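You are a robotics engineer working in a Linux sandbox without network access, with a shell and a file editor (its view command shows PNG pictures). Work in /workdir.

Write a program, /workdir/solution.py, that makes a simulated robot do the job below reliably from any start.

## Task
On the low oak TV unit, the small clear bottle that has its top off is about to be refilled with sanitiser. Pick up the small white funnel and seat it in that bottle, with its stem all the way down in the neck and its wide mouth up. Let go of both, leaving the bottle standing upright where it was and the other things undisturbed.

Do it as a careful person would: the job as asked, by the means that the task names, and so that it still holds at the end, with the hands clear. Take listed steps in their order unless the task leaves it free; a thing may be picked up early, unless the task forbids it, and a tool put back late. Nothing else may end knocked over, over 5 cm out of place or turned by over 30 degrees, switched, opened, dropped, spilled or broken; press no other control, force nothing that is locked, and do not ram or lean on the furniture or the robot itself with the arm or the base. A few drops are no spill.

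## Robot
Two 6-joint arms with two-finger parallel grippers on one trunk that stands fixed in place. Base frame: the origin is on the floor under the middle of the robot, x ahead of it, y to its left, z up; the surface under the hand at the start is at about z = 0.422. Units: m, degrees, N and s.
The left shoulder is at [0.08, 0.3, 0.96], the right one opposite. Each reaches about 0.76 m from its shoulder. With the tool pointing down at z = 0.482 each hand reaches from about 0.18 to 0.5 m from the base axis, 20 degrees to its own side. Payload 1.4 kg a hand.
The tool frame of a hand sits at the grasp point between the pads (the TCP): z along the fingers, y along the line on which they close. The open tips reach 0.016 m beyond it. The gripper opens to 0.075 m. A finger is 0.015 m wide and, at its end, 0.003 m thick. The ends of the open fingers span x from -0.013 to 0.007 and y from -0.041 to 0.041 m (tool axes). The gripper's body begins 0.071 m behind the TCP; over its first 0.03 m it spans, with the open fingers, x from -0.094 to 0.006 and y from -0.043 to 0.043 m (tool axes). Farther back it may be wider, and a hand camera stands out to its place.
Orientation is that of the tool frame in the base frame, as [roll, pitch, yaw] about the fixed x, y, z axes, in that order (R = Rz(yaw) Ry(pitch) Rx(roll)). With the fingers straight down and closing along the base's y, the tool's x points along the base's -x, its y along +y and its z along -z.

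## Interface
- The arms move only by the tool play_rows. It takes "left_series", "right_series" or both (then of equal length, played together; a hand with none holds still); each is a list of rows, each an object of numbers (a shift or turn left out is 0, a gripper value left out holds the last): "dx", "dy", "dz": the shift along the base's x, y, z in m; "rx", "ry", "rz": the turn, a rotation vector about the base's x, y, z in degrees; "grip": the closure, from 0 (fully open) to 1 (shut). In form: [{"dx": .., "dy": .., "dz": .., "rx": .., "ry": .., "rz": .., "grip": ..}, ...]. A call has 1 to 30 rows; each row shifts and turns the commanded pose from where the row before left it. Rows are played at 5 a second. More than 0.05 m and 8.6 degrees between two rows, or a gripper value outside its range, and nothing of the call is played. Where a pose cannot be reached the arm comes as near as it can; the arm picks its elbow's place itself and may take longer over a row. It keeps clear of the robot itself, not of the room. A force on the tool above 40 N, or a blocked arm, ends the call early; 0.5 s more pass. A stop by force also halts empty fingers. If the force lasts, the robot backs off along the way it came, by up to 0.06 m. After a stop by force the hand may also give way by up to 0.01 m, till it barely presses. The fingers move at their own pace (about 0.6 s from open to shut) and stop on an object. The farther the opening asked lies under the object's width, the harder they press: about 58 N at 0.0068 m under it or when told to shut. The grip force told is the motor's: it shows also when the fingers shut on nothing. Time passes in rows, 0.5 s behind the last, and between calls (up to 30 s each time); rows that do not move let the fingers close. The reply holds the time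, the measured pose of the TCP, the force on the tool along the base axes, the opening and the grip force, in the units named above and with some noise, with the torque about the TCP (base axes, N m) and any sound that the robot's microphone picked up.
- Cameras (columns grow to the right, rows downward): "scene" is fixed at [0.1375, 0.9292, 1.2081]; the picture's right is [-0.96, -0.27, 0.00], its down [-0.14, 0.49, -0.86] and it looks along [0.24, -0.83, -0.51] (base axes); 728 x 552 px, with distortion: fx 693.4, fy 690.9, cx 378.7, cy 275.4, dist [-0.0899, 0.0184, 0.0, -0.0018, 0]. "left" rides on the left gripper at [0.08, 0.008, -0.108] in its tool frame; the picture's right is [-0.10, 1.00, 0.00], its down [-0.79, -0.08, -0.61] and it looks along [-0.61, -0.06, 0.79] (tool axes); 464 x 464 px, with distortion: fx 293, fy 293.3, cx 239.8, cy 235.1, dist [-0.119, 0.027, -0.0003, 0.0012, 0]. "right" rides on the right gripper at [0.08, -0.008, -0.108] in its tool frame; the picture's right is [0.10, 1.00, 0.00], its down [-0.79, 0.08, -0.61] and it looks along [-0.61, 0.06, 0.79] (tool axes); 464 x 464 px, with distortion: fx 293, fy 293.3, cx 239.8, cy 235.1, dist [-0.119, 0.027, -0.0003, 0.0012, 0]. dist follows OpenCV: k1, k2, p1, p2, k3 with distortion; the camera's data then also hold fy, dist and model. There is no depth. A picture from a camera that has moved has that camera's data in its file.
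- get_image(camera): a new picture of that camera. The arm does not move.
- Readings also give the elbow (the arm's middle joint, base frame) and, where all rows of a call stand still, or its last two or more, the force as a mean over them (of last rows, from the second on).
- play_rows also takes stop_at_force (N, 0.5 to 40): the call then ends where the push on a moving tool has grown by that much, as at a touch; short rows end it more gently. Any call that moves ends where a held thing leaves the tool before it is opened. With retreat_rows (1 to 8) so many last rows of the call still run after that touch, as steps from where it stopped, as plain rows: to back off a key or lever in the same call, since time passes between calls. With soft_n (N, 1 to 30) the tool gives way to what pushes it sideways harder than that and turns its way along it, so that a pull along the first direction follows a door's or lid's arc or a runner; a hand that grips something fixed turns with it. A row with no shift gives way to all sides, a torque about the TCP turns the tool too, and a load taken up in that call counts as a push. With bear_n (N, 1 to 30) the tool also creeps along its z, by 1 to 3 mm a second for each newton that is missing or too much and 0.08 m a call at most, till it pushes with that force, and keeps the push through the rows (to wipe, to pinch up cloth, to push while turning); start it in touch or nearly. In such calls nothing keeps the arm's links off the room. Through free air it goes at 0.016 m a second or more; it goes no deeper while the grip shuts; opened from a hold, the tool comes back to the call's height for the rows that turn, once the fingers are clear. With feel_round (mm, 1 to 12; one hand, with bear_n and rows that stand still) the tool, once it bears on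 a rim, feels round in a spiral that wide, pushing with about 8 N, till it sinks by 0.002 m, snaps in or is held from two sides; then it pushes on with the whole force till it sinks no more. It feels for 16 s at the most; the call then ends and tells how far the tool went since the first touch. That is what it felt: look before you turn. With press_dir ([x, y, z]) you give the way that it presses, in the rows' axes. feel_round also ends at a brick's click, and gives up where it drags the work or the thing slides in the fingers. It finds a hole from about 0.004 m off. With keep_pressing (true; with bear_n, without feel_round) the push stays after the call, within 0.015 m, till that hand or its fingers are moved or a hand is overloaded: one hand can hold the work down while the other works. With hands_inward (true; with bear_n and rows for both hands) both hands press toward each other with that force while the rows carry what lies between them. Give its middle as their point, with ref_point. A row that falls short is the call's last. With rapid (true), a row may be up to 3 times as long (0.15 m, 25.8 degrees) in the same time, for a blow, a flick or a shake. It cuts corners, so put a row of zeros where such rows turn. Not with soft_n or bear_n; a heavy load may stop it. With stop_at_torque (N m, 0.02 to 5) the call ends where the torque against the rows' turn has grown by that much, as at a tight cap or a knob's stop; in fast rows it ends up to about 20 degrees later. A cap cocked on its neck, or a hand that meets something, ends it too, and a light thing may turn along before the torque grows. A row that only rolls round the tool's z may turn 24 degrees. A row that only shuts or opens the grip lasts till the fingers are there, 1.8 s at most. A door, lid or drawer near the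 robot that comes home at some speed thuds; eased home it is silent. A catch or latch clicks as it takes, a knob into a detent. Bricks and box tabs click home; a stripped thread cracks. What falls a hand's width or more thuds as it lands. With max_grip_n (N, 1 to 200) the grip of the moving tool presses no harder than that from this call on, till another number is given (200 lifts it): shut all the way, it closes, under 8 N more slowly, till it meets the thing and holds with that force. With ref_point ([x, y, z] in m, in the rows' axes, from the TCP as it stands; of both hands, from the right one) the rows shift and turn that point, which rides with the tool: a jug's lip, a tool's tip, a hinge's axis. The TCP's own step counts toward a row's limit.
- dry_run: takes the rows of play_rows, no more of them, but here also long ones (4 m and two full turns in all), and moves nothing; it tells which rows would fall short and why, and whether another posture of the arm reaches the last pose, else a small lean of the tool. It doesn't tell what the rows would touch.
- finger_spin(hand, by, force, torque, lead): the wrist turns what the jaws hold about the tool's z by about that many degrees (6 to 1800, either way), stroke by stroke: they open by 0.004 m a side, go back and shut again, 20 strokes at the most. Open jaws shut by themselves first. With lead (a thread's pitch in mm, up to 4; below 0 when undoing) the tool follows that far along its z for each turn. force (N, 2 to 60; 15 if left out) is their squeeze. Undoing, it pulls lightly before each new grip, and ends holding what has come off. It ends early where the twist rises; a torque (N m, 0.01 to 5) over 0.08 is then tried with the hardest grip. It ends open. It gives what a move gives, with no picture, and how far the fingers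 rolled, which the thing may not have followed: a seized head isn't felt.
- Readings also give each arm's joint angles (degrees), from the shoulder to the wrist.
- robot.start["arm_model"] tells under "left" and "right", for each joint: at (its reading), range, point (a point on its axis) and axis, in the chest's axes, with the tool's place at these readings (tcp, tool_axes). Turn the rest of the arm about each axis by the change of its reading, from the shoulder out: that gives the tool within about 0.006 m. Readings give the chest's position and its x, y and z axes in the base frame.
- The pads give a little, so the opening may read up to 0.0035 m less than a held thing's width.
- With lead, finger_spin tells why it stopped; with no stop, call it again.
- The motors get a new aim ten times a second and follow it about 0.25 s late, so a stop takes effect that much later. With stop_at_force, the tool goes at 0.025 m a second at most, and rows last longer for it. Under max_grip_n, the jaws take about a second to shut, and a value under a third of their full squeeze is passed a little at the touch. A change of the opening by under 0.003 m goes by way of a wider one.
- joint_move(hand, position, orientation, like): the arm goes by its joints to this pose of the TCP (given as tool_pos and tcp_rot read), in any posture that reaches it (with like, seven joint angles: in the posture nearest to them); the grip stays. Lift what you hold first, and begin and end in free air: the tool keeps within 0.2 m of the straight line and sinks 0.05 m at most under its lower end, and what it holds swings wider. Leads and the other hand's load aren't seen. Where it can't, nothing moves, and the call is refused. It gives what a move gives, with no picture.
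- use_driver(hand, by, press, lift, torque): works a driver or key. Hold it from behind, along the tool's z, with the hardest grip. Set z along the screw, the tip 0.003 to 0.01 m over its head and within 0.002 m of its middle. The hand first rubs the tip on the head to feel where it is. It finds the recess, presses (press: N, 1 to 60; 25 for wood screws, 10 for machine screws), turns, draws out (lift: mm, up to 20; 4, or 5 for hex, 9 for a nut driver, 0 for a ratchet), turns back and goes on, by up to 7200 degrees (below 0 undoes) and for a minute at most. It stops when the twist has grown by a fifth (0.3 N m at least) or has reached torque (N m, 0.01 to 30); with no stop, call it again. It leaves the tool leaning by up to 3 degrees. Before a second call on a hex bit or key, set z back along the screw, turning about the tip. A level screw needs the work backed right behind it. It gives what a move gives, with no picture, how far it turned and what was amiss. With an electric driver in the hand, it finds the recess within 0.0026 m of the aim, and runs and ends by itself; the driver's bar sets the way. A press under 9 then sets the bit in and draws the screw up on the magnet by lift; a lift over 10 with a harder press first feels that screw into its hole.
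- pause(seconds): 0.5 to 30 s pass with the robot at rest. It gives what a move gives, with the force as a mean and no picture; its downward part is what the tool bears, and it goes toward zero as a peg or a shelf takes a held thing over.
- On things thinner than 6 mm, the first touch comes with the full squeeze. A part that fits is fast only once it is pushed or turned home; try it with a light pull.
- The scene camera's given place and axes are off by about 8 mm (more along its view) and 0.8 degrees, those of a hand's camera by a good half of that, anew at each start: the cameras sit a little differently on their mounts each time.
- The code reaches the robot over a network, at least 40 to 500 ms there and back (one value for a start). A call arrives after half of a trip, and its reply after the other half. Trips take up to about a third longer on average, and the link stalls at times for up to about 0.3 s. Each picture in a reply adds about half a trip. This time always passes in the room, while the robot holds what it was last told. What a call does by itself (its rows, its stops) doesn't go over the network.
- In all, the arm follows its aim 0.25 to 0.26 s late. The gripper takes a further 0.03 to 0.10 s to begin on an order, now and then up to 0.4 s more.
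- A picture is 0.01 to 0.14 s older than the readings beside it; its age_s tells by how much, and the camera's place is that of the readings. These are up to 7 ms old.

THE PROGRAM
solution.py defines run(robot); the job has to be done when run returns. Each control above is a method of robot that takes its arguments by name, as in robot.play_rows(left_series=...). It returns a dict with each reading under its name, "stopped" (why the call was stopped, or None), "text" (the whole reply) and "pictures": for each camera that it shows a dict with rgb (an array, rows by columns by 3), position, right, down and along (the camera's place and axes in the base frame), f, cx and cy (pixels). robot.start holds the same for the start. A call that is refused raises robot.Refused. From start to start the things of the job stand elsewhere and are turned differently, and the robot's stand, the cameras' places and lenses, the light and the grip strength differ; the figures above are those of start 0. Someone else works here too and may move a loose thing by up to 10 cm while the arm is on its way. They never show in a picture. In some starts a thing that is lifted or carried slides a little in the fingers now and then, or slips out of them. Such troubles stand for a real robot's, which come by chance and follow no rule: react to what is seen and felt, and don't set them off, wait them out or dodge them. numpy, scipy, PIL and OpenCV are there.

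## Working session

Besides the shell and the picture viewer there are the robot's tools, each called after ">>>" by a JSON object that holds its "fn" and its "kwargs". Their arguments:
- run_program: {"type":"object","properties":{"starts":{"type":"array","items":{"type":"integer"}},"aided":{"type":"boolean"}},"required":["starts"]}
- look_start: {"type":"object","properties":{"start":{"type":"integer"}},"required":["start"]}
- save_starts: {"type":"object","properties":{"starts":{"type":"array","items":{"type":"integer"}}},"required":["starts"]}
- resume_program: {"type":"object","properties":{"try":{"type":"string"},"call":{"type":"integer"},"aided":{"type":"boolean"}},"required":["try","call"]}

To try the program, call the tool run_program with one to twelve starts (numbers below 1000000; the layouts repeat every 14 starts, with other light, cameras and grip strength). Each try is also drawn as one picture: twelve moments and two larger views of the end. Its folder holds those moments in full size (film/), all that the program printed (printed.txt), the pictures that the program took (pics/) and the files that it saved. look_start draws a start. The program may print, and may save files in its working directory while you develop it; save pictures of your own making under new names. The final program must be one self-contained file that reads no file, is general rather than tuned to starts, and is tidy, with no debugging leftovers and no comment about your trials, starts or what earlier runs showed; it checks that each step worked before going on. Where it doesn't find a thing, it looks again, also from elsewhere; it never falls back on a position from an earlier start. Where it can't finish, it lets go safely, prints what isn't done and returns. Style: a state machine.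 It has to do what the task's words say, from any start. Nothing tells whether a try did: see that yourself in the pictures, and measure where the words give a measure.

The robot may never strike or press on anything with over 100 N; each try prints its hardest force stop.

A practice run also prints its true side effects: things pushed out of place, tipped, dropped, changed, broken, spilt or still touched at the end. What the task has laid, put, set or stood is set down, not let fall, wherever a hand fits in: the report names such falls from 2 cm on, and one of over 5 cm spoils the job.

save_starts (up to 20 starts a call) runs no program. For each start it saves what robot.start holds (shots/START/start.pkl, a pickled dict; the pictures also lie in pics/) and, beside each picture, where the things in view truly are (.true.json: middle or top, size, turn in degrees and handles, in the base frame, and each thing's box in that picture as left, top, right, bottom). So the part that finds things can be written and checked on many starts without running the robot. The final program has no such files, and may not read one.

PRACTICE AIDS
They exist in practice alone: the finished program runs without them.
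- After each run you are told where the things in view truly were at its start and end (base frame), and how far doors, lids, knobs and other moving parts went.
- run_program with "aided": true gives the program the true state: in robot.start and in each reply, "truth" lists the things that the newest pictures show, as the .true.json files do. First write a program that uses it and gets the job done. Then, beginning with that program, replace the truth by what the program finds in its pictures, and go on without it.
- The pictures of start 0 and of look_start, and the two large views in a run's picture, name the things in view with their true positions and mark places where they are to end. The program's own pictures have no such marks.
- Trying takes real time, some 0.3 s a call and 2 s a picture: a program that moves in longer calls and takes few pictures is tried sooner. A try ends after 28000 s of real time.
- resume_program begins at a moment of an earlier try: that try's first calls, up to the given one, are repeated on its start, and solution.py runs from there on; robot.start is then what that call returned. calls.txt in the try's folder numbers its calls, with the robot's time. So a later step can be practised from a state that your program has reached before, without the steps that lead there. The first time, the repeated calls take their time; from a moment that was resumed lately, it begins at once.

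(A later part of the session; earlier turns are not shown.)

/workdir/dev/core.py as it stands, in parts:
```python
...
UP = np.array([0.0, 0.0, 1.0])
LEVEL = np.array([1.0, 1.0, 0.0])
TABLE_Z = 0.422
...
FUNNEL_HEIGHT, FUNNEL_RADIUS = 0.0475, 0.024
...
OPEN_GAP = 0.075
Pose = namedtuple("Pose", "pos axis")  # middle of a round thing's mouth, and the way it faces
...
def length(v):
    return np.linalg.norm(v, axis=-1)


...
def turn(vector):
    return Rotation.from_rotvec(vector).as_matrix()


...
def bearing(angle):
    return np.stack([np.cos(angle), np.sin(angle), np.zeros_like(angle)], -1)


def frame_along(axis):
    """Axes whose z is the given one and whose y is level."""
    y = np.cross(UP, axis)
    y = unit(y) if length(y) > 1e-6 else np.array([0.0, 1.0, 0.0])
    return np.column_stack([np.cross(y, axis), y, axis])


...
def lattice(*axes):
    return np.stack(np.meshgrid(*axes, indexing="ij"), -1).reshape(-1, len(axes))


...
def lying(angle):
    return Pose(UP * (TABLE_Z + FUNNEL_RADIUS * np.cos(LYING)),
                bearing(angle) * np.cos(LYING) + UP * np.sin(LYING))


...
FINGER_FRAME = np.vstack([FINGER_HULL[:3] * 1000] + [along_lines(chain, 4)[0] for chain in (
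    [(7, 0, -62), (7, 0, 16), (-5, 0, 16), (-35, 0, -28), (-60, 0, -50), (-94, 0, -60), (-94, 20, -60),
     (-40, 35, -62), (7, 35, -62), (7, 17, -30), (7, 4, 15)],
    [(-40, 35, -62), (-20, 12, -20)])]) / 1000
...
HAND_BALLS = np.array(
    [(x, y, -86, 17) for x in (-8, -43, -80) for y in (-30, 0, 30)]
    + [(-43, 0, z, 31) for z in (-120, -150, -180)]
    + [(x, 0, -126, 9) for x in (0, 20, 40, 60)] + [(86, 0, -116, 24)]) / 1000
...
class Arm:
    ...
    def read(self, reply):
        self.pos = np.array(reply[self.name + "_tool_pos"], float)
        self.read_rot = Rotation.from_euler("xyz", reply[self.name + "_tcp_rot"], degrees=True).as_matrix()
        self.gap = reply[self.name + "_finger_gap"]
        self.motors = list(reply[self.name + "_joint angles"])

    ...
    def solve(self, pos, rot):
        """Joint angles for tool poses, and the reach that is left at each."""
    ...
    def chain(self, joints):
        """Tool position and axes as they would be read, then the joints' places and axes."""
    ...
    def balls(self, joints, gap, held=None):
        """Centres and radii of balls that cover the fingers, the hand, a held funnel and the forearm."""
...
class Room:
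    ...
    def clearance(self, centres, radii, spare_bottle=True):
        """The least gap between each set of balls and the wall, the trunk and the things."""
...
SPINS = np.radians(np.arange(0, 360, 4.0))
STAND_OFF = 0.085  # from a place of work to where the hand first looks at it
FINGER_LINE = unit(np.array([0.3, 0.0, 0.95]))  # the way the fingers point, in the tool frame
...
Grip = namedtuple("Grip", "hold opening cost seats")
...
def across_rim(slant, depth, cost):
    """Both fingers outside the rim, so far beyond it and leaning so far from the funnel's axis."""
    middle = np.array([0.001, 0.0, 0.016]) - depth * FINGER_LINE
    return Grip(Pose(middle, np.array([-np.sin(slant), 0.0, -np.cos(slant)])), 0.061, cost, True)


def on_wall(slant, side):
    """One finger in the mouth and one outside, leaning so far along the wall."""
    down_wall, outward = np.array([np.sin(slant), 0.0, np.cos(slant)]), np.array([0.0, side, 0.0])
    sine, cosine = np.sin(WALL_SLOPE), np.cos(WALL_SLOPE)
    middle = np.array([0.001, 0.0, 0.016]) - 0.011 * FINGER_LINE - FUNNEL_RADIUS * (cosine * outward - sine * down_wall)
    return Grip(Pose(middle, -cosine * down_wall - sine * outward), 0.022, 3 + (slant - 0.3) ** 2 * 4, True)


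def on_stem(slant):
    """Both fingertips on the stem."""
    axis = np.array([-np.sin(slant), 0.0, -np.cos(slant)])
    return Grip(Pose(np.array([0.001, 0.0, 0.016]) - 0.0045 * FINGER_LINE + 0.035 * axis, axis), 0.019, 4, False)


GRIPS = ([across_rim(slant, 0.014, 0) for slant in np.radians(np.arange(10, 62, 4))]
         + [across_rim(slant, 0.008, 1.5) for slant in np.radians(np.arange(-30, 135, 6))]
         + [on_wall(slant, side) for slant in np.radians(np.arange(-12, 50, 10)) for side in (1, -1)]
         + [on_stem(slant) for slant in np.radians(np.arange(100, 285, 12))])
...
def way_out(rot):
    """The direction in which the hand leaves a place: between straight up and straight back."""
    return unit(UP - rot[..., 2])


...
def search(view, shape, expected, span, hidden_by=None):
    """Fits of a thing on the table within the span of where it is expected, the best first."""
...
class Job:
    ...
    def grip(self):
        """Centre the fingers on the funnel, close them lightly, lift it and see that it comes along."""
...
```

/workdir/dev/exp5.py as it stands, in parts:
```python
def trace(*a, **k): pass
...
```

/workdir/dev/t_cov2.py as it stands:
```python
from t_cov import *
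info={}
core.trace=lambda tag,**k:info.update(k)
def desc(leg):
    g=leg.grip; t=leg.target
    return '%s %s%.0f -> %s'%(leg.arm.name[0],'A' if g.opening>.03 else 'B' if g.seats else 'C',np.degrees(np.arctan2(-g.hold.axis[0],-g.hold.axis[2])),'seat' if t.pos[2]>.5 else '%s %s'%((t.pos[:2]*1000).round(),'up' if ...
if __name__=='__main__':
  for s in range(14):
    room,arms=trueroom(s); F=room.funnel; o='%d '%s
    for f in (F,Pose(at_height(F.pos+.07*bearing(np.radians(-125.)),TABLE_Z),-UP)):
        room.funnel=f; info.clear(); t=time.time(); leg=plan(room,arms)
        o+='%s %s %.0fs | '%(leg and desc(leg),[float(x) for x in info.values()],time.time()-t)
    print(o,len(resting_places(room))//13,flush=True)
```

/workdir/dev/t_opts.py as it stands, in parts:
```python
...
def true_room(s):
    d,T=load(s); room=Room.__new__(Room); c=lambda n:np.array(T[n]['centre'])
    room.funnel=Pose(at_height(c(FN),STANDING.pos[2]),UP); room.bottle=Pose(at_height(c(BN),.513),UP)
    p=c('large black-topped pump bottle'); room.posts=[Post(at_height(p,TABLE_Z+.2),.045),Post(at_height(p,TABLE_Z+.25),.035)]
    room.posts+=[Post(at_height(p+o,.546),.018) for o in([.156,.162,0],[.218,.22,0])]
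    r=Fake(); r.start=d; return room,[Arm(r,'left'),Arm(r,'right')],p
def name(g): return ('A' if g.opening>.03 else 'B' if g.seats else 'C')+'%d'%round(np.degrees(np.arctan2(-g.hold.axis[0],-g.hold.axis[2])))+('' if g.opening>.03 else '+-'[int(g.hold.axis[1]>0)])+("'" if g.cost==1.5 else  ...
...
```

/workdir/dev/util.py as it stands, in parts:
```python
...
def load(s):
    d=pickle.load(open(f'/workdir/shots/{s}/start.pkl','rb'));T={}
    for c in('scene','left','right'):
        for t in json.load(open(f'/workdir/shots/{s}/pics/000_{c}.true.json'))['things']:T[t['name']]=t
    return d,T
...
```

```bash
cd /workdir; cat dev/t_opts.py | head -40; cat dev/t_cov3.py | head -50; cat dev/moves.sh; bash dev/moves.sh 2>/dev/null | tail -30
```

```text
from replay import *
def true_room(s):
    d,T=load(s); room=Room.__new__(Room); c=lambda n:np.array(T[n]['centre'])
    room.funnel=Pose(at_height(c(FN),STANDING.pos[2]),UP); room.bottle=Pose(at_height(c(BN),.513),UP)
    p=c('large black-topped pump bottle'); room.posts=[Post(at_height(p,TABLE_Z+.2),.045),Post(at_height(p,TABLE_Z+.25),.035)]
    room.posts+=[Post(at_height(p+o,.546),.018) for o in([.156,.162,0],[.218,.22,0])]
    r=Fake(); r.start=d; return room,[Arm(r,'left'),Arm(r,'right')],p
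def name(g): return ('A' if g.opening>.03 else 'B' if g.seats else 'C')+'%d'%round(np.degrees(np.arctan2(-g.hold.axis[0],-g.hold.axis[2])))+('' if g.opening>.03 else '+-'[int(g.hold.axis[1]>0)])+("'" if g.cost==1.5 else '')
if __name__=='__main__':
    for s,wall in((13,None),(11,None),(2,None)):
        room,arms,p=true_room(s); away=bearing(np.radians(-45.)); 
        room.wall=(away,float(sys.argv[1])+p@away); a=arms[1]; print('layout',s,'wall',room.wall[1],'bottle to wall',room.wall[1]-room.bottle.pos@away)
        pos,rots,costs=tool_poses(room,a,GRIPS,seated_in(room.bottle)); out=[]
        for g in range(len(GRIPS)):
            if not np.isfinite(costs[g].min()): continue
            k=costs[g].argmin(); q,sp=a.solve(pos[g,k],rots[g,k]); gap=room.clearance(*a.balls(q[None],GRIPS[g].opening),False)[0]
            ok=np.isfinite(costs[g]); best=np.degrees(a.solve(pos[g,ok],rots[g,ok])[0][:,2]).max()
            out.append((costs[g,k]+GRIPS[g].cost,name(GRIPS[g]),np.degrees(q).round(),'spare %.0f gap %.0f'%(sp*1000,gap*1000),'max elbow %.0f'%best))
        for o in sorted(out,key=lambda o:o[0])[:9]: print(' %.1f'%o[0],*o[1:])
from t_cov2 import *
out=[]
for s,room,arms,F in cases(7,1):
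    room.funnel=F; info.clear(); leg=plan(room,arms); out.append([s,info.get('total',-1),info.get('rest',-1)])
    if out[-1][1]>45: print(s,(F.pos*1000).round(),round(np.degrees(np.arctan2(F.axis[1],F.axis[0]))),leg and desc(leg),out[-1][1:],flush=True)
out=np.array(out); print('nopick',(out[:,1]<0).mean(),'inf',np.isinf(out[:,1]).mean(),'direct',(out[:,2]==0).mean(),np.percentile(out[out[:,1]>=0,1],[25,50,75,90]))
#!/bin/bash
# first funnel truth and first toppled/moved truth for each try
for d in /workdir/runs/$1_start*; do grep -o "TF\[[^]]*\] t[0-9]*" $d/trace.txt | uniq | head -2 | tr '\n' ' '; echo $(basename $d); done
_start*
```

View /workdir/runs/021_start37/film.png

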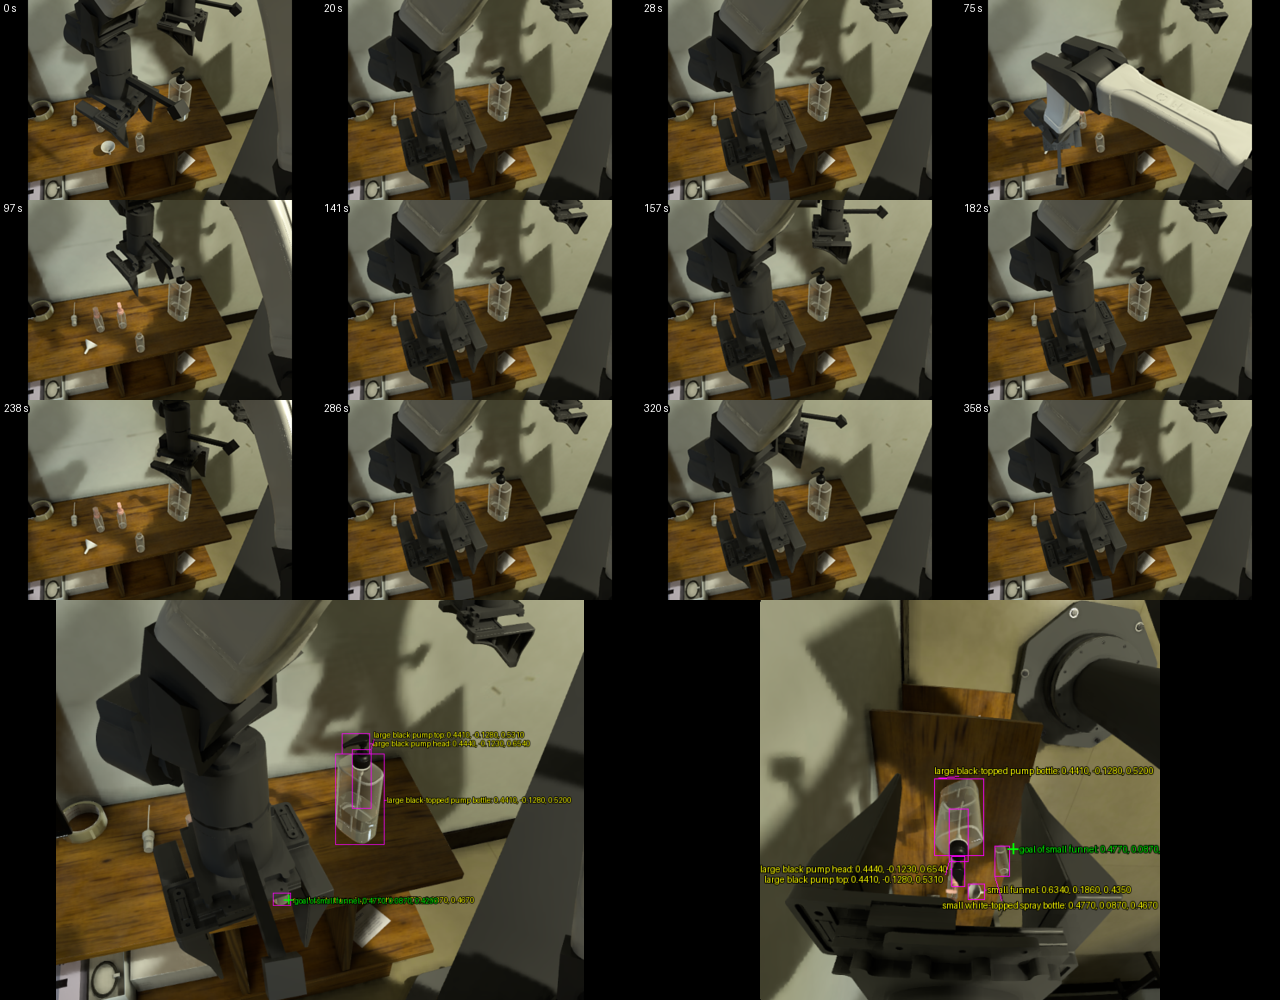

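```bash
cd /workdir; cat dev/t_cov2.py; python3 - <<'E'
import glob,re,numpy as np
for d in sorted(glob.glob('/workdir/runs/*_start*/trace.txt')):
    t=open(d).read(); T=re.findall(r'TF\[(-?\d+), (-?\d+), (\d+)\] t(\d+)',t)
    if not T: continue
    T=np.array(T,int); k=[i for i in range(len(T)) if np.hypot(*(T[i,:2]-T[0,:2]))>8 or T[i,3]>30]
    if k and T[k[0],2]<447:
        first=t.index('TF[%d, %d, %d]'%tuple(T[k[0],:3]))
        if '== carry' in t[:first]: continue
        y=re.search(r'room F \[[^]]*\]<yaw (-?\d+)',t[first-150:]); dv=T[k[0],:2]-T[0,:2]
        print(d.split('/')[3],T[0,:2],T[k[0]],'dist %.0f dir %.0f'%(np.hypot(*dv),np.degrees(np.arctan2(dv[1],dv[0]))),'yaw',y and y.group(1))
E
```

```text
from t_cov import *
info={}
core.trace=lambda tag,**k:info.update(k)
def desc(leg):
    g=leg.grip; t=leg.target
    return '%s %s%.0f -> %s'%(leg.arm.name[0],'A' if g.opening>.03 else 'B' if g.seats else 'C',np.degrees(np.arctan2(-g.hold.axis[0],-g.hold.axis[2])),'seat' if t.pos[2]>.5 else '%s %s'%((t.pos[:2]*1000).round(),'up' if t.axis[2]>.9 else round(np.degrees(np.arctan2(t.axis[1],t.axis[0])))))
if __name__=='__main__':
  for s in range(14):
    room,arms=trueroom(s); F=room.funnel; o='%d '%s
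    for f in (F,Pose(at_height(F.pos+.07*bearing(np.radians(-125.)),TABLE_Z),-UP)):
        room.funnel=f; info.clear(); t=time.time(); leg=plan(room,arms)
        o+='%s %s %.0fs | '%(leg and desc(leg),[float(x) for x in info.values()],time.time()-t)
    print(o,len(resting_places(room))//13,flush=True)
008_start13 [504  22] [480 -47 435  66] dist 73 dir -109 yaw -11
008_start2 [530 112] [470  62 435  67] dist 78 dir -140 yaw 123
010_start16 [530 112] [600 139 435  67] dist 75 dir 21 yaw -153
010_start8 [423 -23] [368 -72 435  66] dist 74 dir -138 yaw 120
011_start26 [412  25] [409 -42 435  67] dist 67 dir -93 yaw 93
014_start6 [473  64] [521  30 435  67] dist 59 dir -35 yaw 168
015_start17 [511 -25] [435 -14 435  67] dist 77 dir 172 yaw 37
015_start20 [473  64] [510   6 435  67] dist 69 dir -57 yaw 111
015_start39 [426  28] [362 -39 435  67] dist 93 dir -134 yaw 120
020_start16 [530 112] [520  50 435  66] dist 63 dir -99 yaw 93
020_start22 [423 -23] [357 -79 435  67] dist 87 dir -140 yaw 114
021_start24 [545  70] [536 -22 435  67] dist 92 dir -96 yaw 79
021_start28 [536 137] [514  43 435  67] dist 97 dir -103 yaw 165
021_start31 [511 -25] [452 -84 435  67] dist 83 dir -135 yaw 90
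021_start37 [560 160] [634 186 435  67] dist 78 dir 19 yaw -90
```

```bash
cd /workdir; cat dev/t_cov.py | head -30; cat > dev/t_why.py <<'E'
from t_opts import *
def room_of(s):
    room,arms,p=true_room(s); away=bearing(np.radians(-45.)); room.wall=(away,.189+p@away); return room,arms
def why(room,arm,grips,target,spins=SPINS):
    frames = np.array([frame_along(grip.hold.axis).T for grip in grips])
    rots = frame_along(target.axis) @ turn(spins[:, None] * UP) @ frames[:, None]
    pos = target.pos - np.einsum("gsij,gj->gsi", rots, [grip.hold.pos for grip in grips])
    openings = np.array([[grip.opening] for grip in grips]); upward = rots[..., 2, :]
    fingers = (upward * [1, 0, 1]) @ FINGER_FRAME.T - np.abs(upward[..., 1:2]) * (FINGER_FRAME[:, 1] + openings[..., None] / 2)
    body = upward @ HAND_BALLS[:, :3].T - HAND_BALLS[:, 3] - 0.008
    over = pos[..., 2] + np.minimum(fingers.min(axis=-1), body.min(axis=-1)) - TABLE_Z
    G,S=np.nonzero((over>-.004)&(upward[...,2]<-.1)); p,r=pos[G,S],rots[G,S]
    q,sp=arm.solve(p,r); qb,spb=arm.solve(p+STAND_OFF*way_out(r),r)
    lim=lambda q:np.degrees(np.minimum(q-arm.limits[0],arm.limits[1]-q))
    gap=room.clearance(*arm.balls(q,openings[G,0])); gb=room.clearance(*arm.balls(qb,OPEN_GAP))
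    v=np.column_stack([-over[G,S]*1000,(r[:,2,2]+.3)*50,(0.004-sp)*1000,(0.004-spb)*1000,4.5-lim(q).min(1),4.5-lim(qb).min(1),(0.008-gap)*1000,(0.003-gb)*1000])
    tot=np.maximum(v,0).sum(1)
    for k in np.argsort(tot)[:6]: print(arm.name[0],name(grips[G[k]]),round(np.degrees(spins[S[k]])),'tot %.1f'%tot[k],dict((n,round(x,1)) for n,x in zip('table down spare spareb lim limb gap gapb'.split(),v[k].tolist()) if x>0),np.degrees(q[k]).round())
def lie(centre,yaw):
    st=lying(np.radians(yaw)); return Pose(np.r_[centre,0]+st.pos+0.0205*st.axis*LEVEL,st.axis)
if __name__=='__main__':
  for s,c,yaw in((10,[.536,-.022],82),(9,[.634,.186],-91)):
    room,arms=room_of(s); print(s,np.degrees(arms[0].limits).round())
    for a in arms: why(room,a,GRIPS,lie(c,yaw))
E
cd dev; python3 t_why.py
```

```text
from t_plan import *
def cases(per=25,seed=0):
    rng=np.random.default_rng(seed)
    for s in range(14):
        room,arms=trueroom(s); aw,w=room.wall; k=0; F0=room.funnel.pos*LEVEL
        while k<per:
            p=F0+bearing(rng.uniform(0,6.28))*rng.uniform(.06,.105)
            if p@aw<w-.335 or min(length((p-q)*LEVEL) for q in [t.top for t in room.posts]+[room.bottle.pos])<.055: continue
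            k+=1; L=lying(rng.uniform(0,6.28)); yield s,room,arms,Pose(L.pos+p+.02*L.axis*LEVEL,L.axis)
KIND=np.array(['A' if g.opening>.03 else 'B' if g.seats else 'C' for g in GRIPS])
if __name__=='__main__':
    out=[];t=time.time()
    for s,room,arms,F in cases():
        d=min(length((F.pos-.02*F.axis-a.base)*LEVEL) for a in arms)
        c=np.min([tool_poses(room,a,GRIPS,F)[2].min(1) for a in arms],axis=0)
        out.append([s,d]+[c[KIND==k].min() for k in 'ABC'])
    print((time.time()-t)/len(out))
    out=np.array(out); np.set_printoptions(precision=2)
    f=lambda o:(np.isfinite(o[:,2:]).mean(0),np.isfinite(o[:,2:4]).any(1).mean().round(2),np.isfinite(o[:,2:]).any(1).mean().round(2),np.median(o[:,2:].min(1)).round(1))
    print('all',*f(out))
    for lo in np.arange(.3,.68,.03):
        m=(out[:,1]>lo)&(out[:,1]<=lo+.03)
        if m.any(): print('%.2f'%lo,m.sum(),*f(out[m]))
    for s in range(14): print(s,np.isfinite(out[out[:,0]==s][:,2:]).any(1).mean(),end='; ')
10 [[-173.  -88.  -12.  -74.  -88. -118.]
 [ 148.  118.  161.  102.   88.  118.]]
l B48- 124 tot 2.2 {'lim': 2.2} [-28. 116.  28. -13.  -8. -49.]
l B48- 128 tot 2.4 {'lim': 2.4} [-27. 116.  25.  -7.  -7. -51.]
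l B48- 120 tot 2.7 {'lim': 2.7} [-28. 116.  30. -19.  -8. -47.]
l B48- 132 tot 3.6 {'lim': 3.6} [-27. 117.  19.   1.  -7. -53.]
l B-12- 128 tot 3.6 {'table': 0.1, 'lim': 3.5} [-26. 117.  25.  -5. -33.  29.]
l B48- 116 tot 3.7 {'lim': 3.7} [-28. 117.  31. -24.  -9. -45.]
r A102' 160 tot 11.5 {'lim': 3.5, 'gap': 8.0} [ 31. 117.  19.   6.  12. -45.]
r A102' 156 tot 12.7 {'table': 0.4, 'lim': 2.1, 'gap': 10.2} [ 32. 116.  24.  -1.   9. -44.]
r A96' 152 tot 13.3 {'table': 1.8, 'lim': 3.8, 'gap': 7.7} [ 35. 117.  19.   4.   0. -43.]
r A96' 156 tot 13.4 {'table': 0.0, 'spare': 0.3, 'lim': 5.2, 'gap': 7.9} [ 34. 119.  14.  11.   4. -44.]
r A108' 160 tot 13.5 {'lim': 2.5, 'gap': 8.0, 'gapb': 3.0} [ 29. 116.  25.  -3.  18. -45.]
r A96' 148 tot 14.6 {'table': 3.5, 'lim': 3.9, 'gap': 7.2} [ 36. 117.  22.  -2.  -4. -43.]
9 [[-173.  -88.  -12.  -74.  -88. -118.]
 [ 148.  118.  161.  102.   88.  118.]]
l A96' 212 tot 28.0 {'table': 3.5, 'spare': 11.8, 'lim': 12.7} [-11. 126.   0.  15. -19.  68.]
l A90' 212 tot 29.2 {'table': 3.1, 'spare': 14.3, 'lim': 11.7} [-13. 125.   0.  18. -12.  67.]
l A102' 212 tot 29.4 {'table': 3.8, 'spare': 11.9, 'lim': 13.7} [ -9. 127.   0.  12. -26.  69.]
l C-80+ 220 tot 31.0 {'table': 1.4, 'spare': 11.5, 'lim': 18.1} [  -4.  132.    0.    8.   -5. -107.]
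l C-80+ 224 tot 31.2 {'table': 1.7, 'spare': 9.5, 'lim': 20.0} [  -5.  133.    0.    3.   -4. -108.]
l A96' 208 tot 31.2 {'table': 1.8, 'spare': 18.4, 'lim': 11.0} [-11. 124.   0.  21. -20.  70.]
r B38+ 256 tot 170.9 {'spare': 114.2, 'spareb': 36.6, 'lim': 11.7, 'limb': 8.4} [ 38. 125.   0. -10.   1.  42.]
r B48+ 252 tot 171.0 {'spare': 114.3, 'spareb': 38.3, 'lim': 11.0, 'limb': 7.4} [ 39. 125.   0.  -7.  -8.  51.]
r B48+ 256 tot 171.4 {'spare': 114.0, 'spareb': 36.2, 'lim': 12.3, 'limb': 9.0} [ 39. 126.   0. -11.  -8.  48.]
r B38+ 252 tot 171.6 {'spare': 115.0, 'spareb': 39.1, 'lim': 10.7, 'limb': 6.9} [ 37. 124.   0.  -6.   1.  45.]
r B48+ 248 tot 172.8 {'spare': 115.5, 'spareb': 41.6, 'lim': 9.8, 'limb': 5.8} [ 39. 123.   0.  -3.  -8.  54.]
r B38+ 248 tot 174.1 {'spare': 116.5, 'spareb': 42.5, 'lim': 9.6, 'limb': 5.5} [ 37. 123.   0.  -2.   1.  48.]
```

```bash
cd /workdir/dev; cat > /tmp/t.py <<'E'
from t_why import *
room,arms=room_of(9); a=arms[0]; print(a.base,a.links,a.wrist)
d,T=load(9); m=d['arm_model']['left']; print(m['range'],m['at'])
for lim in (113.5,116,117.5):
  q=lattice([0.],np.radians(np.arange(100,lim+.01,.5)),np.radians(np.arange(0,60,1.)),np.radians(np.arange(-70,60,1.)),[0.],[0.,np.pi/2])
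  pos,rot=a.chain(q)[:2]; tip=pos+rot@np.array([.001,0,.016])
  for z in(.43,.445,.46,.47):
    for roll in (0,1):
      k=np.nonzero((np.abs(tip[:,2]-z)<.002)&((q[:,5]>0)==roll))[0]; k=k[tip[k,0].argmax()]; print(lim,z,tip[k].round(3),np.degrees(q[k]).round(),'pitch',np.degrees(q[k,1:4].sum()).round())
E
PYTHONPATH=. python3 /tmp/t.py
```

```text
Traceback (most recent call last):
  File "/tmp/t.py", line 1, in <module>
    from t_why import *
  File "/workdir/dev/t_why.py", line 1, in <module>
    from t_opts import *
  File "/workdir/dev/t_opts.py", line 1, in <module>
    from replay import *
  File "/workdir/dev/replay.py", line 1, in <module>
    from util import *
  File "/workdir/dev/util.py", line 2, in <module>
    from core import *
  File "/workdir/dev/core.py", line 9, in <module>
    import cv2
ModuleNotFoundError: No module named 'cv2'
```

```bash
cd /workdir/dev; cp /tmp/t.py t_tmp.py; python3 t_tmp.py
```

```text
[0.1 0.3 1. ] [0.  0.3 0.3 0.1] [-0.   0.  -0.2]
[[-148.0, 173.0], [-88.0, 118.0], [0.0, 0.0], [2.0, 175.0], [-88.0, 88.0], [2.0, 178.0], [-118.0, 118.0]] [-4.05, 31.54, 0.0, 101.89, 46.39, 90.39, -4.58]
113.5 0.43 [0.6 0.3 0.4] [  0. 114.  34. -13.   0.   0.] pitch 134.0
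113.5 0.43 [0.6 0.3 0.4] [  0. 114.  34.  -2.   0.  90.] pitch 146.0
113.5 0.445 [0.6 0.3 0.4] [  0. 114.  31. -13.   0.   0.] pitch 132.0
113.5 0.445 [0.6 0.3 0.4] [  0. 114.  31.  -2.   0.  90.] pitch 142.0
113.5 0.46 [0.6 0.3 0.5] [  0. 113.  29. -13.   0.   0.] pitch 129.0
113.5 0.46 [0.6 0.3 0.5] [  0. 113.  29.  -2.   0.  90.] pitch 140.0
113.5 0.47 [0.7 0.3 0.5] [  0. 114.  26. -12.   0.   0.] pitch 128.0
113.5 0.47 [0.7 0.3 0.5] [  0. 114.  26.  -1.   0.  90.] pitch 138.0
116 0.43 [0.6 0.3 0.4] [  0. 115.  29. -11.   0.   0.] pitch 134.0
116 0.43 [0.6 0.3 0.4] [  0. 116.  29.  -1.   0.  90.] pitch 144.0
116 0.445 [0.6 0.3 0.4] [  0. 116.  26. -12.   0.   0.] pitch 130.0
116 0.445 [0.6 0.3 0.4] [  0. 116.  26.  -1.   0.  90.] pitch 141.0
116 0.46 [0.7 0.3 0.5] [  0. 116.  23. -11.   0.   0.] pitch 128.0
116 0.46 [0.7 0.3 0.5] [  0. 116.  24.  -2.   0.  90.] pitch 138.0
116 0.47 [0.7 0.3 0.5] [  0. 115.  22. -11.   0.   0.] pitch 126.0
116 0.47 [0.7 0.3 0.5] [  0. 115.  23.  -2.   0.  90.] pitch 136.0
117.5 0.43 [0.6 0.3 0.4] [  0. 118.  26. -12.   0.   0.] pitch 132.0
117.5 0.43 [0.6 0.3 0.4] [  0. 118.  25.   1.   0.  90.] pitch 143.0
117.5 0.445 [0.6 0.3 0.4] [  0. 118.  24. -13.   0.   0.] pitch 128.0
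117.5 0.445 [0.6 0.3 0.4] [  0. 118.  24.  -2.   0.  90.] pitch 140.0
117.5 0.46 [0.7 0.3 0.5] [  0. 118.  21. -12.   0.   0.] pitch 126.0
117.5 0.46 [0.7 0.3 0.5] [  0. 118.  21.  -1.   0.  90.] pitch 138.0
117.5 0.47 [0.7 0.3 0.5] [  0. 117.  20. -12.   0.   0.] pitch 125.0
117.5 0.47 [0.7 0.3 0.5] [  0. 117.  20.  -1.   0.  90.] pitch 136.0
```

```bash
cd /workdir/dev; sed -i 's/tip\[k\].round(3)/(tip[k]*1000).round()/; s/print(a.base,a.links,a.wrist)/print(a.base*1000,a.links*1000,a.wrist*1000)/' t_tmp.py; python3 t_tmp.py | awk 'NR==1 || NR>2' | cut -c1-60
```

```text
[ 60. 300. 960.] [ 20.  264.  252.2  73.9] [ -44.1    0.  -1
113.5 0.43 [609. 300. 430.] [  0. 114.  34. -13.   0.   0.] 
113.5 0.43 [603. 345. 431.] [  0. 114.  34.  -2.   0.  90.] 
113.5 0.445 [631. 300. 446.] [  0. 114.  31. -13.   0.   0.]
113.5 0.445 [625. 345. 446.] [  0. 114.  31.  -2.   0.  90.]
113.5 0.46 [649. 300. 462.] [  0. 113.  29. -13.   0.   0.] 
113.5 0.46 [643. 345. 462.] [  0. 113.  29.  -2.   0.  90.] 
113.5 0.47 [662. 300. 471.] [  0. 114.  26. -12.   0.   0.] 
113.5 0.47 [656. 345. 471.] [  0. 114.  26.  -1.   0.  90.] 
116 0.43 [620. 300. 432.] [  0. 115.  29. -11.   0.   0.] pi
116 0.43 [613. 345. 430.] [  0. 116.  29.  -1.   0.  90.] pi
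116 0.445 [640. 300. 446.] [  0. 116.  26. -12.   0.   0.] p
116 0.445 [634. 345. 446.] [  0. 116.  26.  -1.   0.  90.] p
116 0.46 [657. 300. 461.] [  0. 116.  23. -11.   0.   0.] pi
116 0.46 [651. 345. 461.] [  0. 116.  24.  -2.   0.  90.] pi
116 0.47 [668. 300. 472.] [  0. 115.  22. -11.   0.   0.] pi
116 0.47 [662. 345. 472.] [  0. 115.  23.  -2.   0.  90.] pi
117.5 0.43 [626. 300. 432.] [  0. 118.  26. -12.   0.   0.] 
117.5 0.43 [620. 345. 432.] [  0. 118.  25.   1.   0.  90.] 
117.5 0.445 [644. 300. 446.] [  0. 118.  24. -13.   0.   0.]
117.5 0.445 [638. 345. 446.] [  0. 118.  24.  -2.   0.  90.]
117.5 0.46 [661. 300. 461.] [  0. 118.  21. -12.   0.   0.] 
117.5 0.46 [654. 345. 460.] [  0. 118.  21.  -1.   0.  90.] 
117.5 0.47 [671. 300. 472.] [  0. 117.  20. -12.   0.   0.] 
117.5 0.47 [665. 345. 471.] [  0. 117.  20.  -1.   0.  90.] 
```

```bash
cd /workdir/dev; cat > t_cov4.py <<'E'
from t_why import *
import time,pickle
def cases(per=30,seed=0):
    rng=np.random.default_rng(seed)
    for s in range(14):
        room,arms=room_of(s); aw,w=room.wall; k=0; F0=room.funnel.pos*LEVEL
        while k<per:
            p=F0+bearing(rng.uniform(0,6.28))*rng.uniform(.055,.10)
            if p@aw<w-.335 or min(length((p-q)*LEVEL) for q in [t.top for t in room.posts]+[room.bottle.pos])<.055: continue
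            k+=1; yield s,room,arms,lie(p[:2],rng.uniform(0,360))
def slack(room,arm,grips,target,spins=SPINS):
    """least violation per grip, and its parts"""
    frames = np.array([frame_along(grip.hold.axis).T for grip in grips])
    rots = frame_along(target.axis) @ turn(spins[:, None] * UP) @ frames[:, None]
    pos = target.pos - np.einsum("gsij,gj->gsi", rots, [grip.hold.pos for grip in grips])
    openings = np.array([[grip.opening] for grip in grips]); upward = rots[..., 2, :]
    fingers = (upward * [1, 0, 1]) @ FINGER_FRAME.T - np.abs(upward[..., 1:2]) * (FINGER_FRAME[:, 1] + openings[..., None] / 2)
    body = upward @ HAND_BALLS[:, :3].T - HAND_BALLS[:, 3] - 0.008
    over = pos[..., 2] + np.minimum(fingers.min(axis=-1), body.min(axis=-1)) - TABLE_Z
    G,S=np.nonzero((over>0)&(upward[...,2]<-.3)); p,r=pos[G,S]-UP*.007,rots[G,S]
    if not len(G): return np.zeros((0,7))
    q,sp=arm.solve(p,r); qb,spb=arm.solve(p+STAND_OFF*way_out(r),r)
    lim=lambda q:np.degrees(np.minimum(q-arm.limits[0],arm.limits[1]-q).min(1))
    chest=lambda q:104-np.degrees(q[:,1]/2-q[:,0]*np.sign(arm.base[1]))
    gap=room.clearance(*arm.balls(q,openings[G,0]))+.007*0; gb=room.clearance(*arm.balls(qb,OPEN_GAP))
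    return np.column_stack([G,np.minimum(sp,spb)*1000,np.minimum(lim(q),chest(q)),np.minimum(lim(qb),chest(qb)),gap*1000,gb*1000,over[G,S]*1000])
FAM={'cur':GRIPS,
 'Aneg':[across_rim(s,.008,1.5) for s in np.radians(np.arange(-132,-30,6))],
 'Ashal':[across_rim(s,.004,1.5) for s in np.radians(np.arange(-30,135,6))],
 'B+':[on_wall(s,side) for s in np.radians([58,68]) for side in (1,-1)],
 'B-':[on_wall(s,side) for s in np.radians([-22,-32,-42,-52]) for side in (1,-1)],
 'Cmore':[on_stem(s) for s in np.radians([64,76,88,292,304])]}
if __name__=='__main__':
    out=[]
    for s,room,arms,F in cases():
        out.append((s,F,{n:np.vstack([slack(room,a,g,F) for a in arms]) for n,g in FAM.items()}))
    pickle.dump([(s,tuple(F),d) for s,F,d in out],open('/tmp/cov4.pkl','wb'))
E
time python3 t_cov4.py; cat > t_tmp.py <<'E'
import pickle,numpy as np
out=pickle.load(open('/tmp/cov4.pkl','rb')); S=np.array([o[0] for o in out])
def ok(v,sp=4,lim=4.5,gap=8): return ((v[:,1]>sp)&(v[:,2]>lim)&(v[:,3]>lim)&(v[:,4]>gap)&(v[:,5]>gap-5)).any()
for kw in (dict(),dict(lim=3),dict(lim=2,sp=1),dict(lim=2,sp=1,gap=3),dict(lim=1,sp=0,gap=0)):
    r={n:np.array([ok(d[n],**kw) for _,_,d in out]) for n in out[0][2]}
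    print(kw,'cur %.3f'%r['cur'].mean(),*['+%s %.3f'%(n,(r['cur']|r[n]).mean()) for n in r if n!='cur'],'all %.3f'%np.any(list(r.values()),0).mean())
    print('   ',[round(float(r['cur'][S==s].mean()),1) for s in range(14)])
E
python3 t_tmp.py
```

```text
{} cur 0.624 +Aneg 0.638 +Ashal 0.660 +B+ 0.655 +B- 0.660 +Cmore 0.636 all 0.676
    [0.5, 0.9, 0.8, 0.5, 0.3, 1.0, 0.9, 0.1, 1.0, 0.0, 0.3, 0.9, 0.9, 0.5]
{'lim': 3} cur 0.655 +Aneg 0.662 +Ashal 0.686 +B+ 0.674 +B- 0.679 +Cmore 0.667 all 0.702
    [0.6, 1.0, 0.8, 0.5, 0.3, 1.0, 1.0, 0.1, 1.0, 0.0, 0.4, 0.9, 0.9, 0.6]
{'lim': 2, 'sp': 1} cur 0.669 +Aneg 0.676 +Ashal 0.700 +B+ 0.688 +B- 0.693 +Cmore 0.681 all 0.714
    [0.6, 1.0, 0.9, 0.5, 0.3, 1.0, 1.0, 0.1, 1.0, 0.1, 0.5, 0.9, 0.9, 0.6]
{'lim': 2, 'sp': 1, 'gap': 3} cur 0.688 +Aneg 0.700 +Ashal 0.714 +B+ 0.705 +B- 0.714 +Cmore 0.695 all 0.729
    [0.6, 1.0, 0.9, 0.5, 0.4, 1.0, 1.0, 0.1, 1.0, 0.1, 0.5, 1.0, 1.0, 0.6]
{'lim': 1, 'sp': 0, 'gap': 0} cur 0.710 +Aneg 0.726 +Ashal 0.731 +B+ 0.721 +B- 0.731 +Cmore 0.710 all 0.745
    [0.6, 1.0, 0.9, 0.7, 0.4, 1.0, 1.0, 0.1, 1.0, 0.1, 0.5, 1.0, 1.0, 0.7]
real	1m48.230s
user	1m40.538s
sys	0m7.109s
```

```bash
cd /workdir/dev; cat > t_cov5.py <<'E'
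from t_cov4 import *
def edge(slant, side, lean, depth=.009):
    down_wall, outward = np.array([np.sin(slant), 0.0, np.cos(slant)]), np.array([0.0, side, 0.0])
    sine, cosine = np.sin(lean), np.cos(lean); wedge=depth*np.tan(lean-np.radians(33))
    middle = np.array([0.001, 0.0, 0.016]) - depth * FINGER_LINE - FUNNEL_RADIUS * (cosine * outward - sine * down_wall) - outward*wedge/2
    return Grip(Pose(middle, -cosine * down_wall - sine * outward), 0.02+wedge, 8, False)
FAM={'cur':GRIPS,'B+':FAM['B+'][:2],'B-':FAM['B-'][:4],'Ashal':FAM['Ashal'],
 **{'E%d'%l:[edge(s,side,np.radians(l)) for s in np.radians([-12,2,17,32,46]) for side in(1,-1)] for l in(45,60,75,90)}}
if __name__=='__main__':
    out=[]
    for s,room,arms,F in cases():
        out.append((s,F,{n:np.vstack([slack(room,a,g,F) for a in arms]) for n,g in FAM.items()}))
    pickle.dump([(s,tuple(F),d) for s,F,d in out],open('/tmp/cov4.pkl','wb'))
E
time python3 t_cov5.py; cat > t_tmp.py <<'E'
import pickle,numpy as np
out=pickle.load(open('/tmp/cov4.pkl','rb')); S=np.array([o[0] for o in out])
C=np.array([F[0]-.0205*F[1]*[1,1,0] for _,F,_ in out]); C[:,2]=.445
D=np.min([np.linalg.norm(C-[.08,y,.96],axis=1) for y in(.3,-.3)],0)
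def ok(v,sp=4,lim=4.5,gap=8): return ((v[:,1]>sp)&(v[:,2]>lim)&(v[:,3]>lim)&(v[:,4]>gap)&(v[:,5]>gap-5)).any()
for kw in (dict(),dict(lim=2,sp=1)):
    r={n:np.array([ok(d[n],**kw) for _,_,d in out]) for n in out[0][2]}; al=np.any(list(r.values()),0)
    print(kw,'cur %.3f'%r['cur'].mean(),*['+%s %.3f'%(n,(r['cur']|r[n]).mean()) for n in r if n!='cur'],'all %.3f'%al.mean())
    print('   ',[round(float(al[S==s].mean()),1) for s in range(14)])
    for lo in np.arange(.68,.82,.01):
        m=(D>lo)&(D<=lo+.01)
        if m.any(): print('   %.2f n=%d cur %.2f E60 %.2f E75 %.2f all %.2f'%(lo,m.sum(),r['cur'][m].mean(),(r['cur']|r['E60'])[m].mean(),(r['cur']|r['E75'])[m].mean(),al[m].mean()))
E
python3 t_tmp.py
```

```text
{} cur 0.624 +B+ 0.643 +B- 0.640 +Ashal 0.660 +E45 0.669 +E60 0.712 +E75 0.707 +E90 0.707 all 0.762
    [0.8, 1.0, 0.9, 0.8, 0.4, 1.0, 1.0, 0.2, 1.0, 0.4, 0.5, 1.0, 1.0, 0.8]
   0.68 n=37 cur 0.89 E60 0.95 E75 0.95 all 0.95
   0.69 n=42 cur 0.95 E60 1.00 E75 0.98 all 1.00
   0.70 n=31 cur 0.81 E60 0.90 E75 0.87 all 0.94
   0.71 n=37 cur 0.92 E60 1.00 E75 1.00 all 1.00
   0.72 n=35 cur 0.69 E60 0.89 E75 0.86 all 0.94
   0.73 n=28 cur 0.46 E60 0.68 E75 0.75 all 1.00
   0.74 n=21 cur 0.38 E60 0.52 E75 0.62 all 0.81
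   0.75 n=21 cur 0.19 E60 0.38 E75 0.29 all 0.43
   0.76 n=27 cur 0.04 E60 0.15 E75 0.07 all 0.19
   0.77 n=28 cur 0.00 E60 0.00 E75 0.00 all 0.00
   0.78 n=18 cur 0.00 E60 0.00 E75 0.00 all 0.00
   0.79 n=5 cur 0.00 E60 0.00 E75 0.00 all 0.00
   0.80 n=5 cur 0.00 E60 0.00 E75 0.00 all 0.00
{'lim': 2, 'sp': 1} cur 0.669 +B+ 0.688 +B- 0.681 +Ashal 0.700 +E45 0.712 +E60 0.755 +E75 0.748 +E90 0.755 all 0.798
    [0.8, 1.0, 1.0, 0.8, 0.6, 1.0, 1.0, 0.2, 1.0, 0.5, 0.6, 1.0, 1.0, 0.8]
   0.68 n=37 cur 0.92 E60 0.95 E75 0.95 all 0.95
   0.69 n=42 cur 0.95 E60 1.00 E75 0.98 all 1.00
   0.70 n=31 cur 0.81 E60 0.90 E75 0.87 all 0.94
   0.71 n=37 cur 0.92 E60 1.00 E75 1.00 all 1.00
   0.72 n=35 cur 0.77 E60 0.89 E75 0.86 all 0.94
   0.73 n=28 cur 0.79 E60 0.96 E75 0.96 all 1.00
   0.74 n=21 cur 0.43 E60 0.67 E75 0.76 all 0.86
   0.75 n=21 cur 0.29 E60 0.38 E75 0.43 all 0.62
   0.76 n=27 cur 0.15 E60 0.41 E75 0.26 all 0.56
   0.77 n=28 cur 0.00 E60 0.00 E75 0.00 all 0.00
   0.78 n=18 cur 0.00 E60 0.00 E75 0.00 all 0.00
   0.79 n=5 cur 0.00 E60 0.00 E75 0.00 all 0.00
   0.80 n=5 cur 0.00 E60 0.00 E75 0.00 all 0.00
real	2m20.307s
user	2m12.801s
sys	0m6.906s
```

```bash
cd /workdir/dev; cat > t_tmp.py <<'E'
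import pickle,numpy as np,itertools
out=pickle.load(open('/tmp/cov4.pkl','rb')); S=np.array([o[0] for o in out])
def ok(v,sp=4,lim=4.5,gap=8): return ((v[:,1]>sp)&(v[:,2]>lim)&(v[:,3]>lim)&(v[:,4]>gap)&(v[:,5]>gap-5)).any()
for kw in (dict(lim=2.3),dict(lim=2.3,gap=4)):
    r={n:np.array([ok(d[n],**kw) for _,_,d in out]) for n in out[0][2]}; ks=[k for k in r if k!='cur']
    print(kw,r['cur'].mean().round(3),np.any(list(r.values()),0).mean().round(3))
    for n in (1,2,3): print('  ',sorted([(round(float(np.any([r['cur']]+[r[k] for k in c],0).mean()),3),'+'.join(c)) for c in itertools.combinations(ks,n)])[::-1][:5])
# which slants matter
kw=dict(lim=2.3); base=np.array([ok(d['cur'],**kw) for _,_,d in out])
for sl in ([0,1,2,3,4],[0,1,2,3],[1,2,3],[0,2,4],[2],[1,3]):
    print(sl,np.mean([b or any(ok(d[n][np.isin(d[n][:,0]//2,sl)],**kw) for n in('E45','E60','E75','E90')) for b,(_,_,d) in zip(base,out)]).round(3))
E
python3 t_tmp.py
```

```text
{'lim': 2.3} 0.667 0.795
   [(0.752, 'E90'), (0.752, 'E60'), (0.745, 'E75'), (0.71, 'E45'), (0.695, 'Ashal')]
   [(0.79, 'E60+E90'), (0.774, 'E45+E90'), (0.771, 'E75+E90'), (0.769, 'E60+E75'), (0.76, 'E45+E75')]
   [(0.795, 'E60+E75+E90'), (0.79, 'E45+E60+E90'), (0.79, 'B-+E60+E90'), (0.79, 'B++E60+E90'), (0.79, 'Ashal+E60+E90')]
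{'lim': 2.3, 'gap': 4} 0.679 0.805
   [(0.767, 'E90'), (0.76, 'E60'), (0.757, 'E75'), (0.724, 'E45'), (0.707, 'Ashal')]
   [(0.8, 'E60+E90'), (0.786, 'E75+E90'), (0.786, 'E45+E90'), (0.776, 'E60+E75'), (0.771, 'E45+E75')]
   [(0.805, 'E60+E75+E90'), (0.8, 'E45+E75+E90'), (0.8, 'E45+E60+E90'), (0.8, 'B-+E60+E90'), (0.8, 'B++E60+E90')]
[0, 1, 2, 3, 4] 0.795
[0, 1, 2, 3] 0.793
[1, 2, 3] 0.793
[0, 2, 4] 0.795
[2] 0.79
[1, 3] 0.79
```

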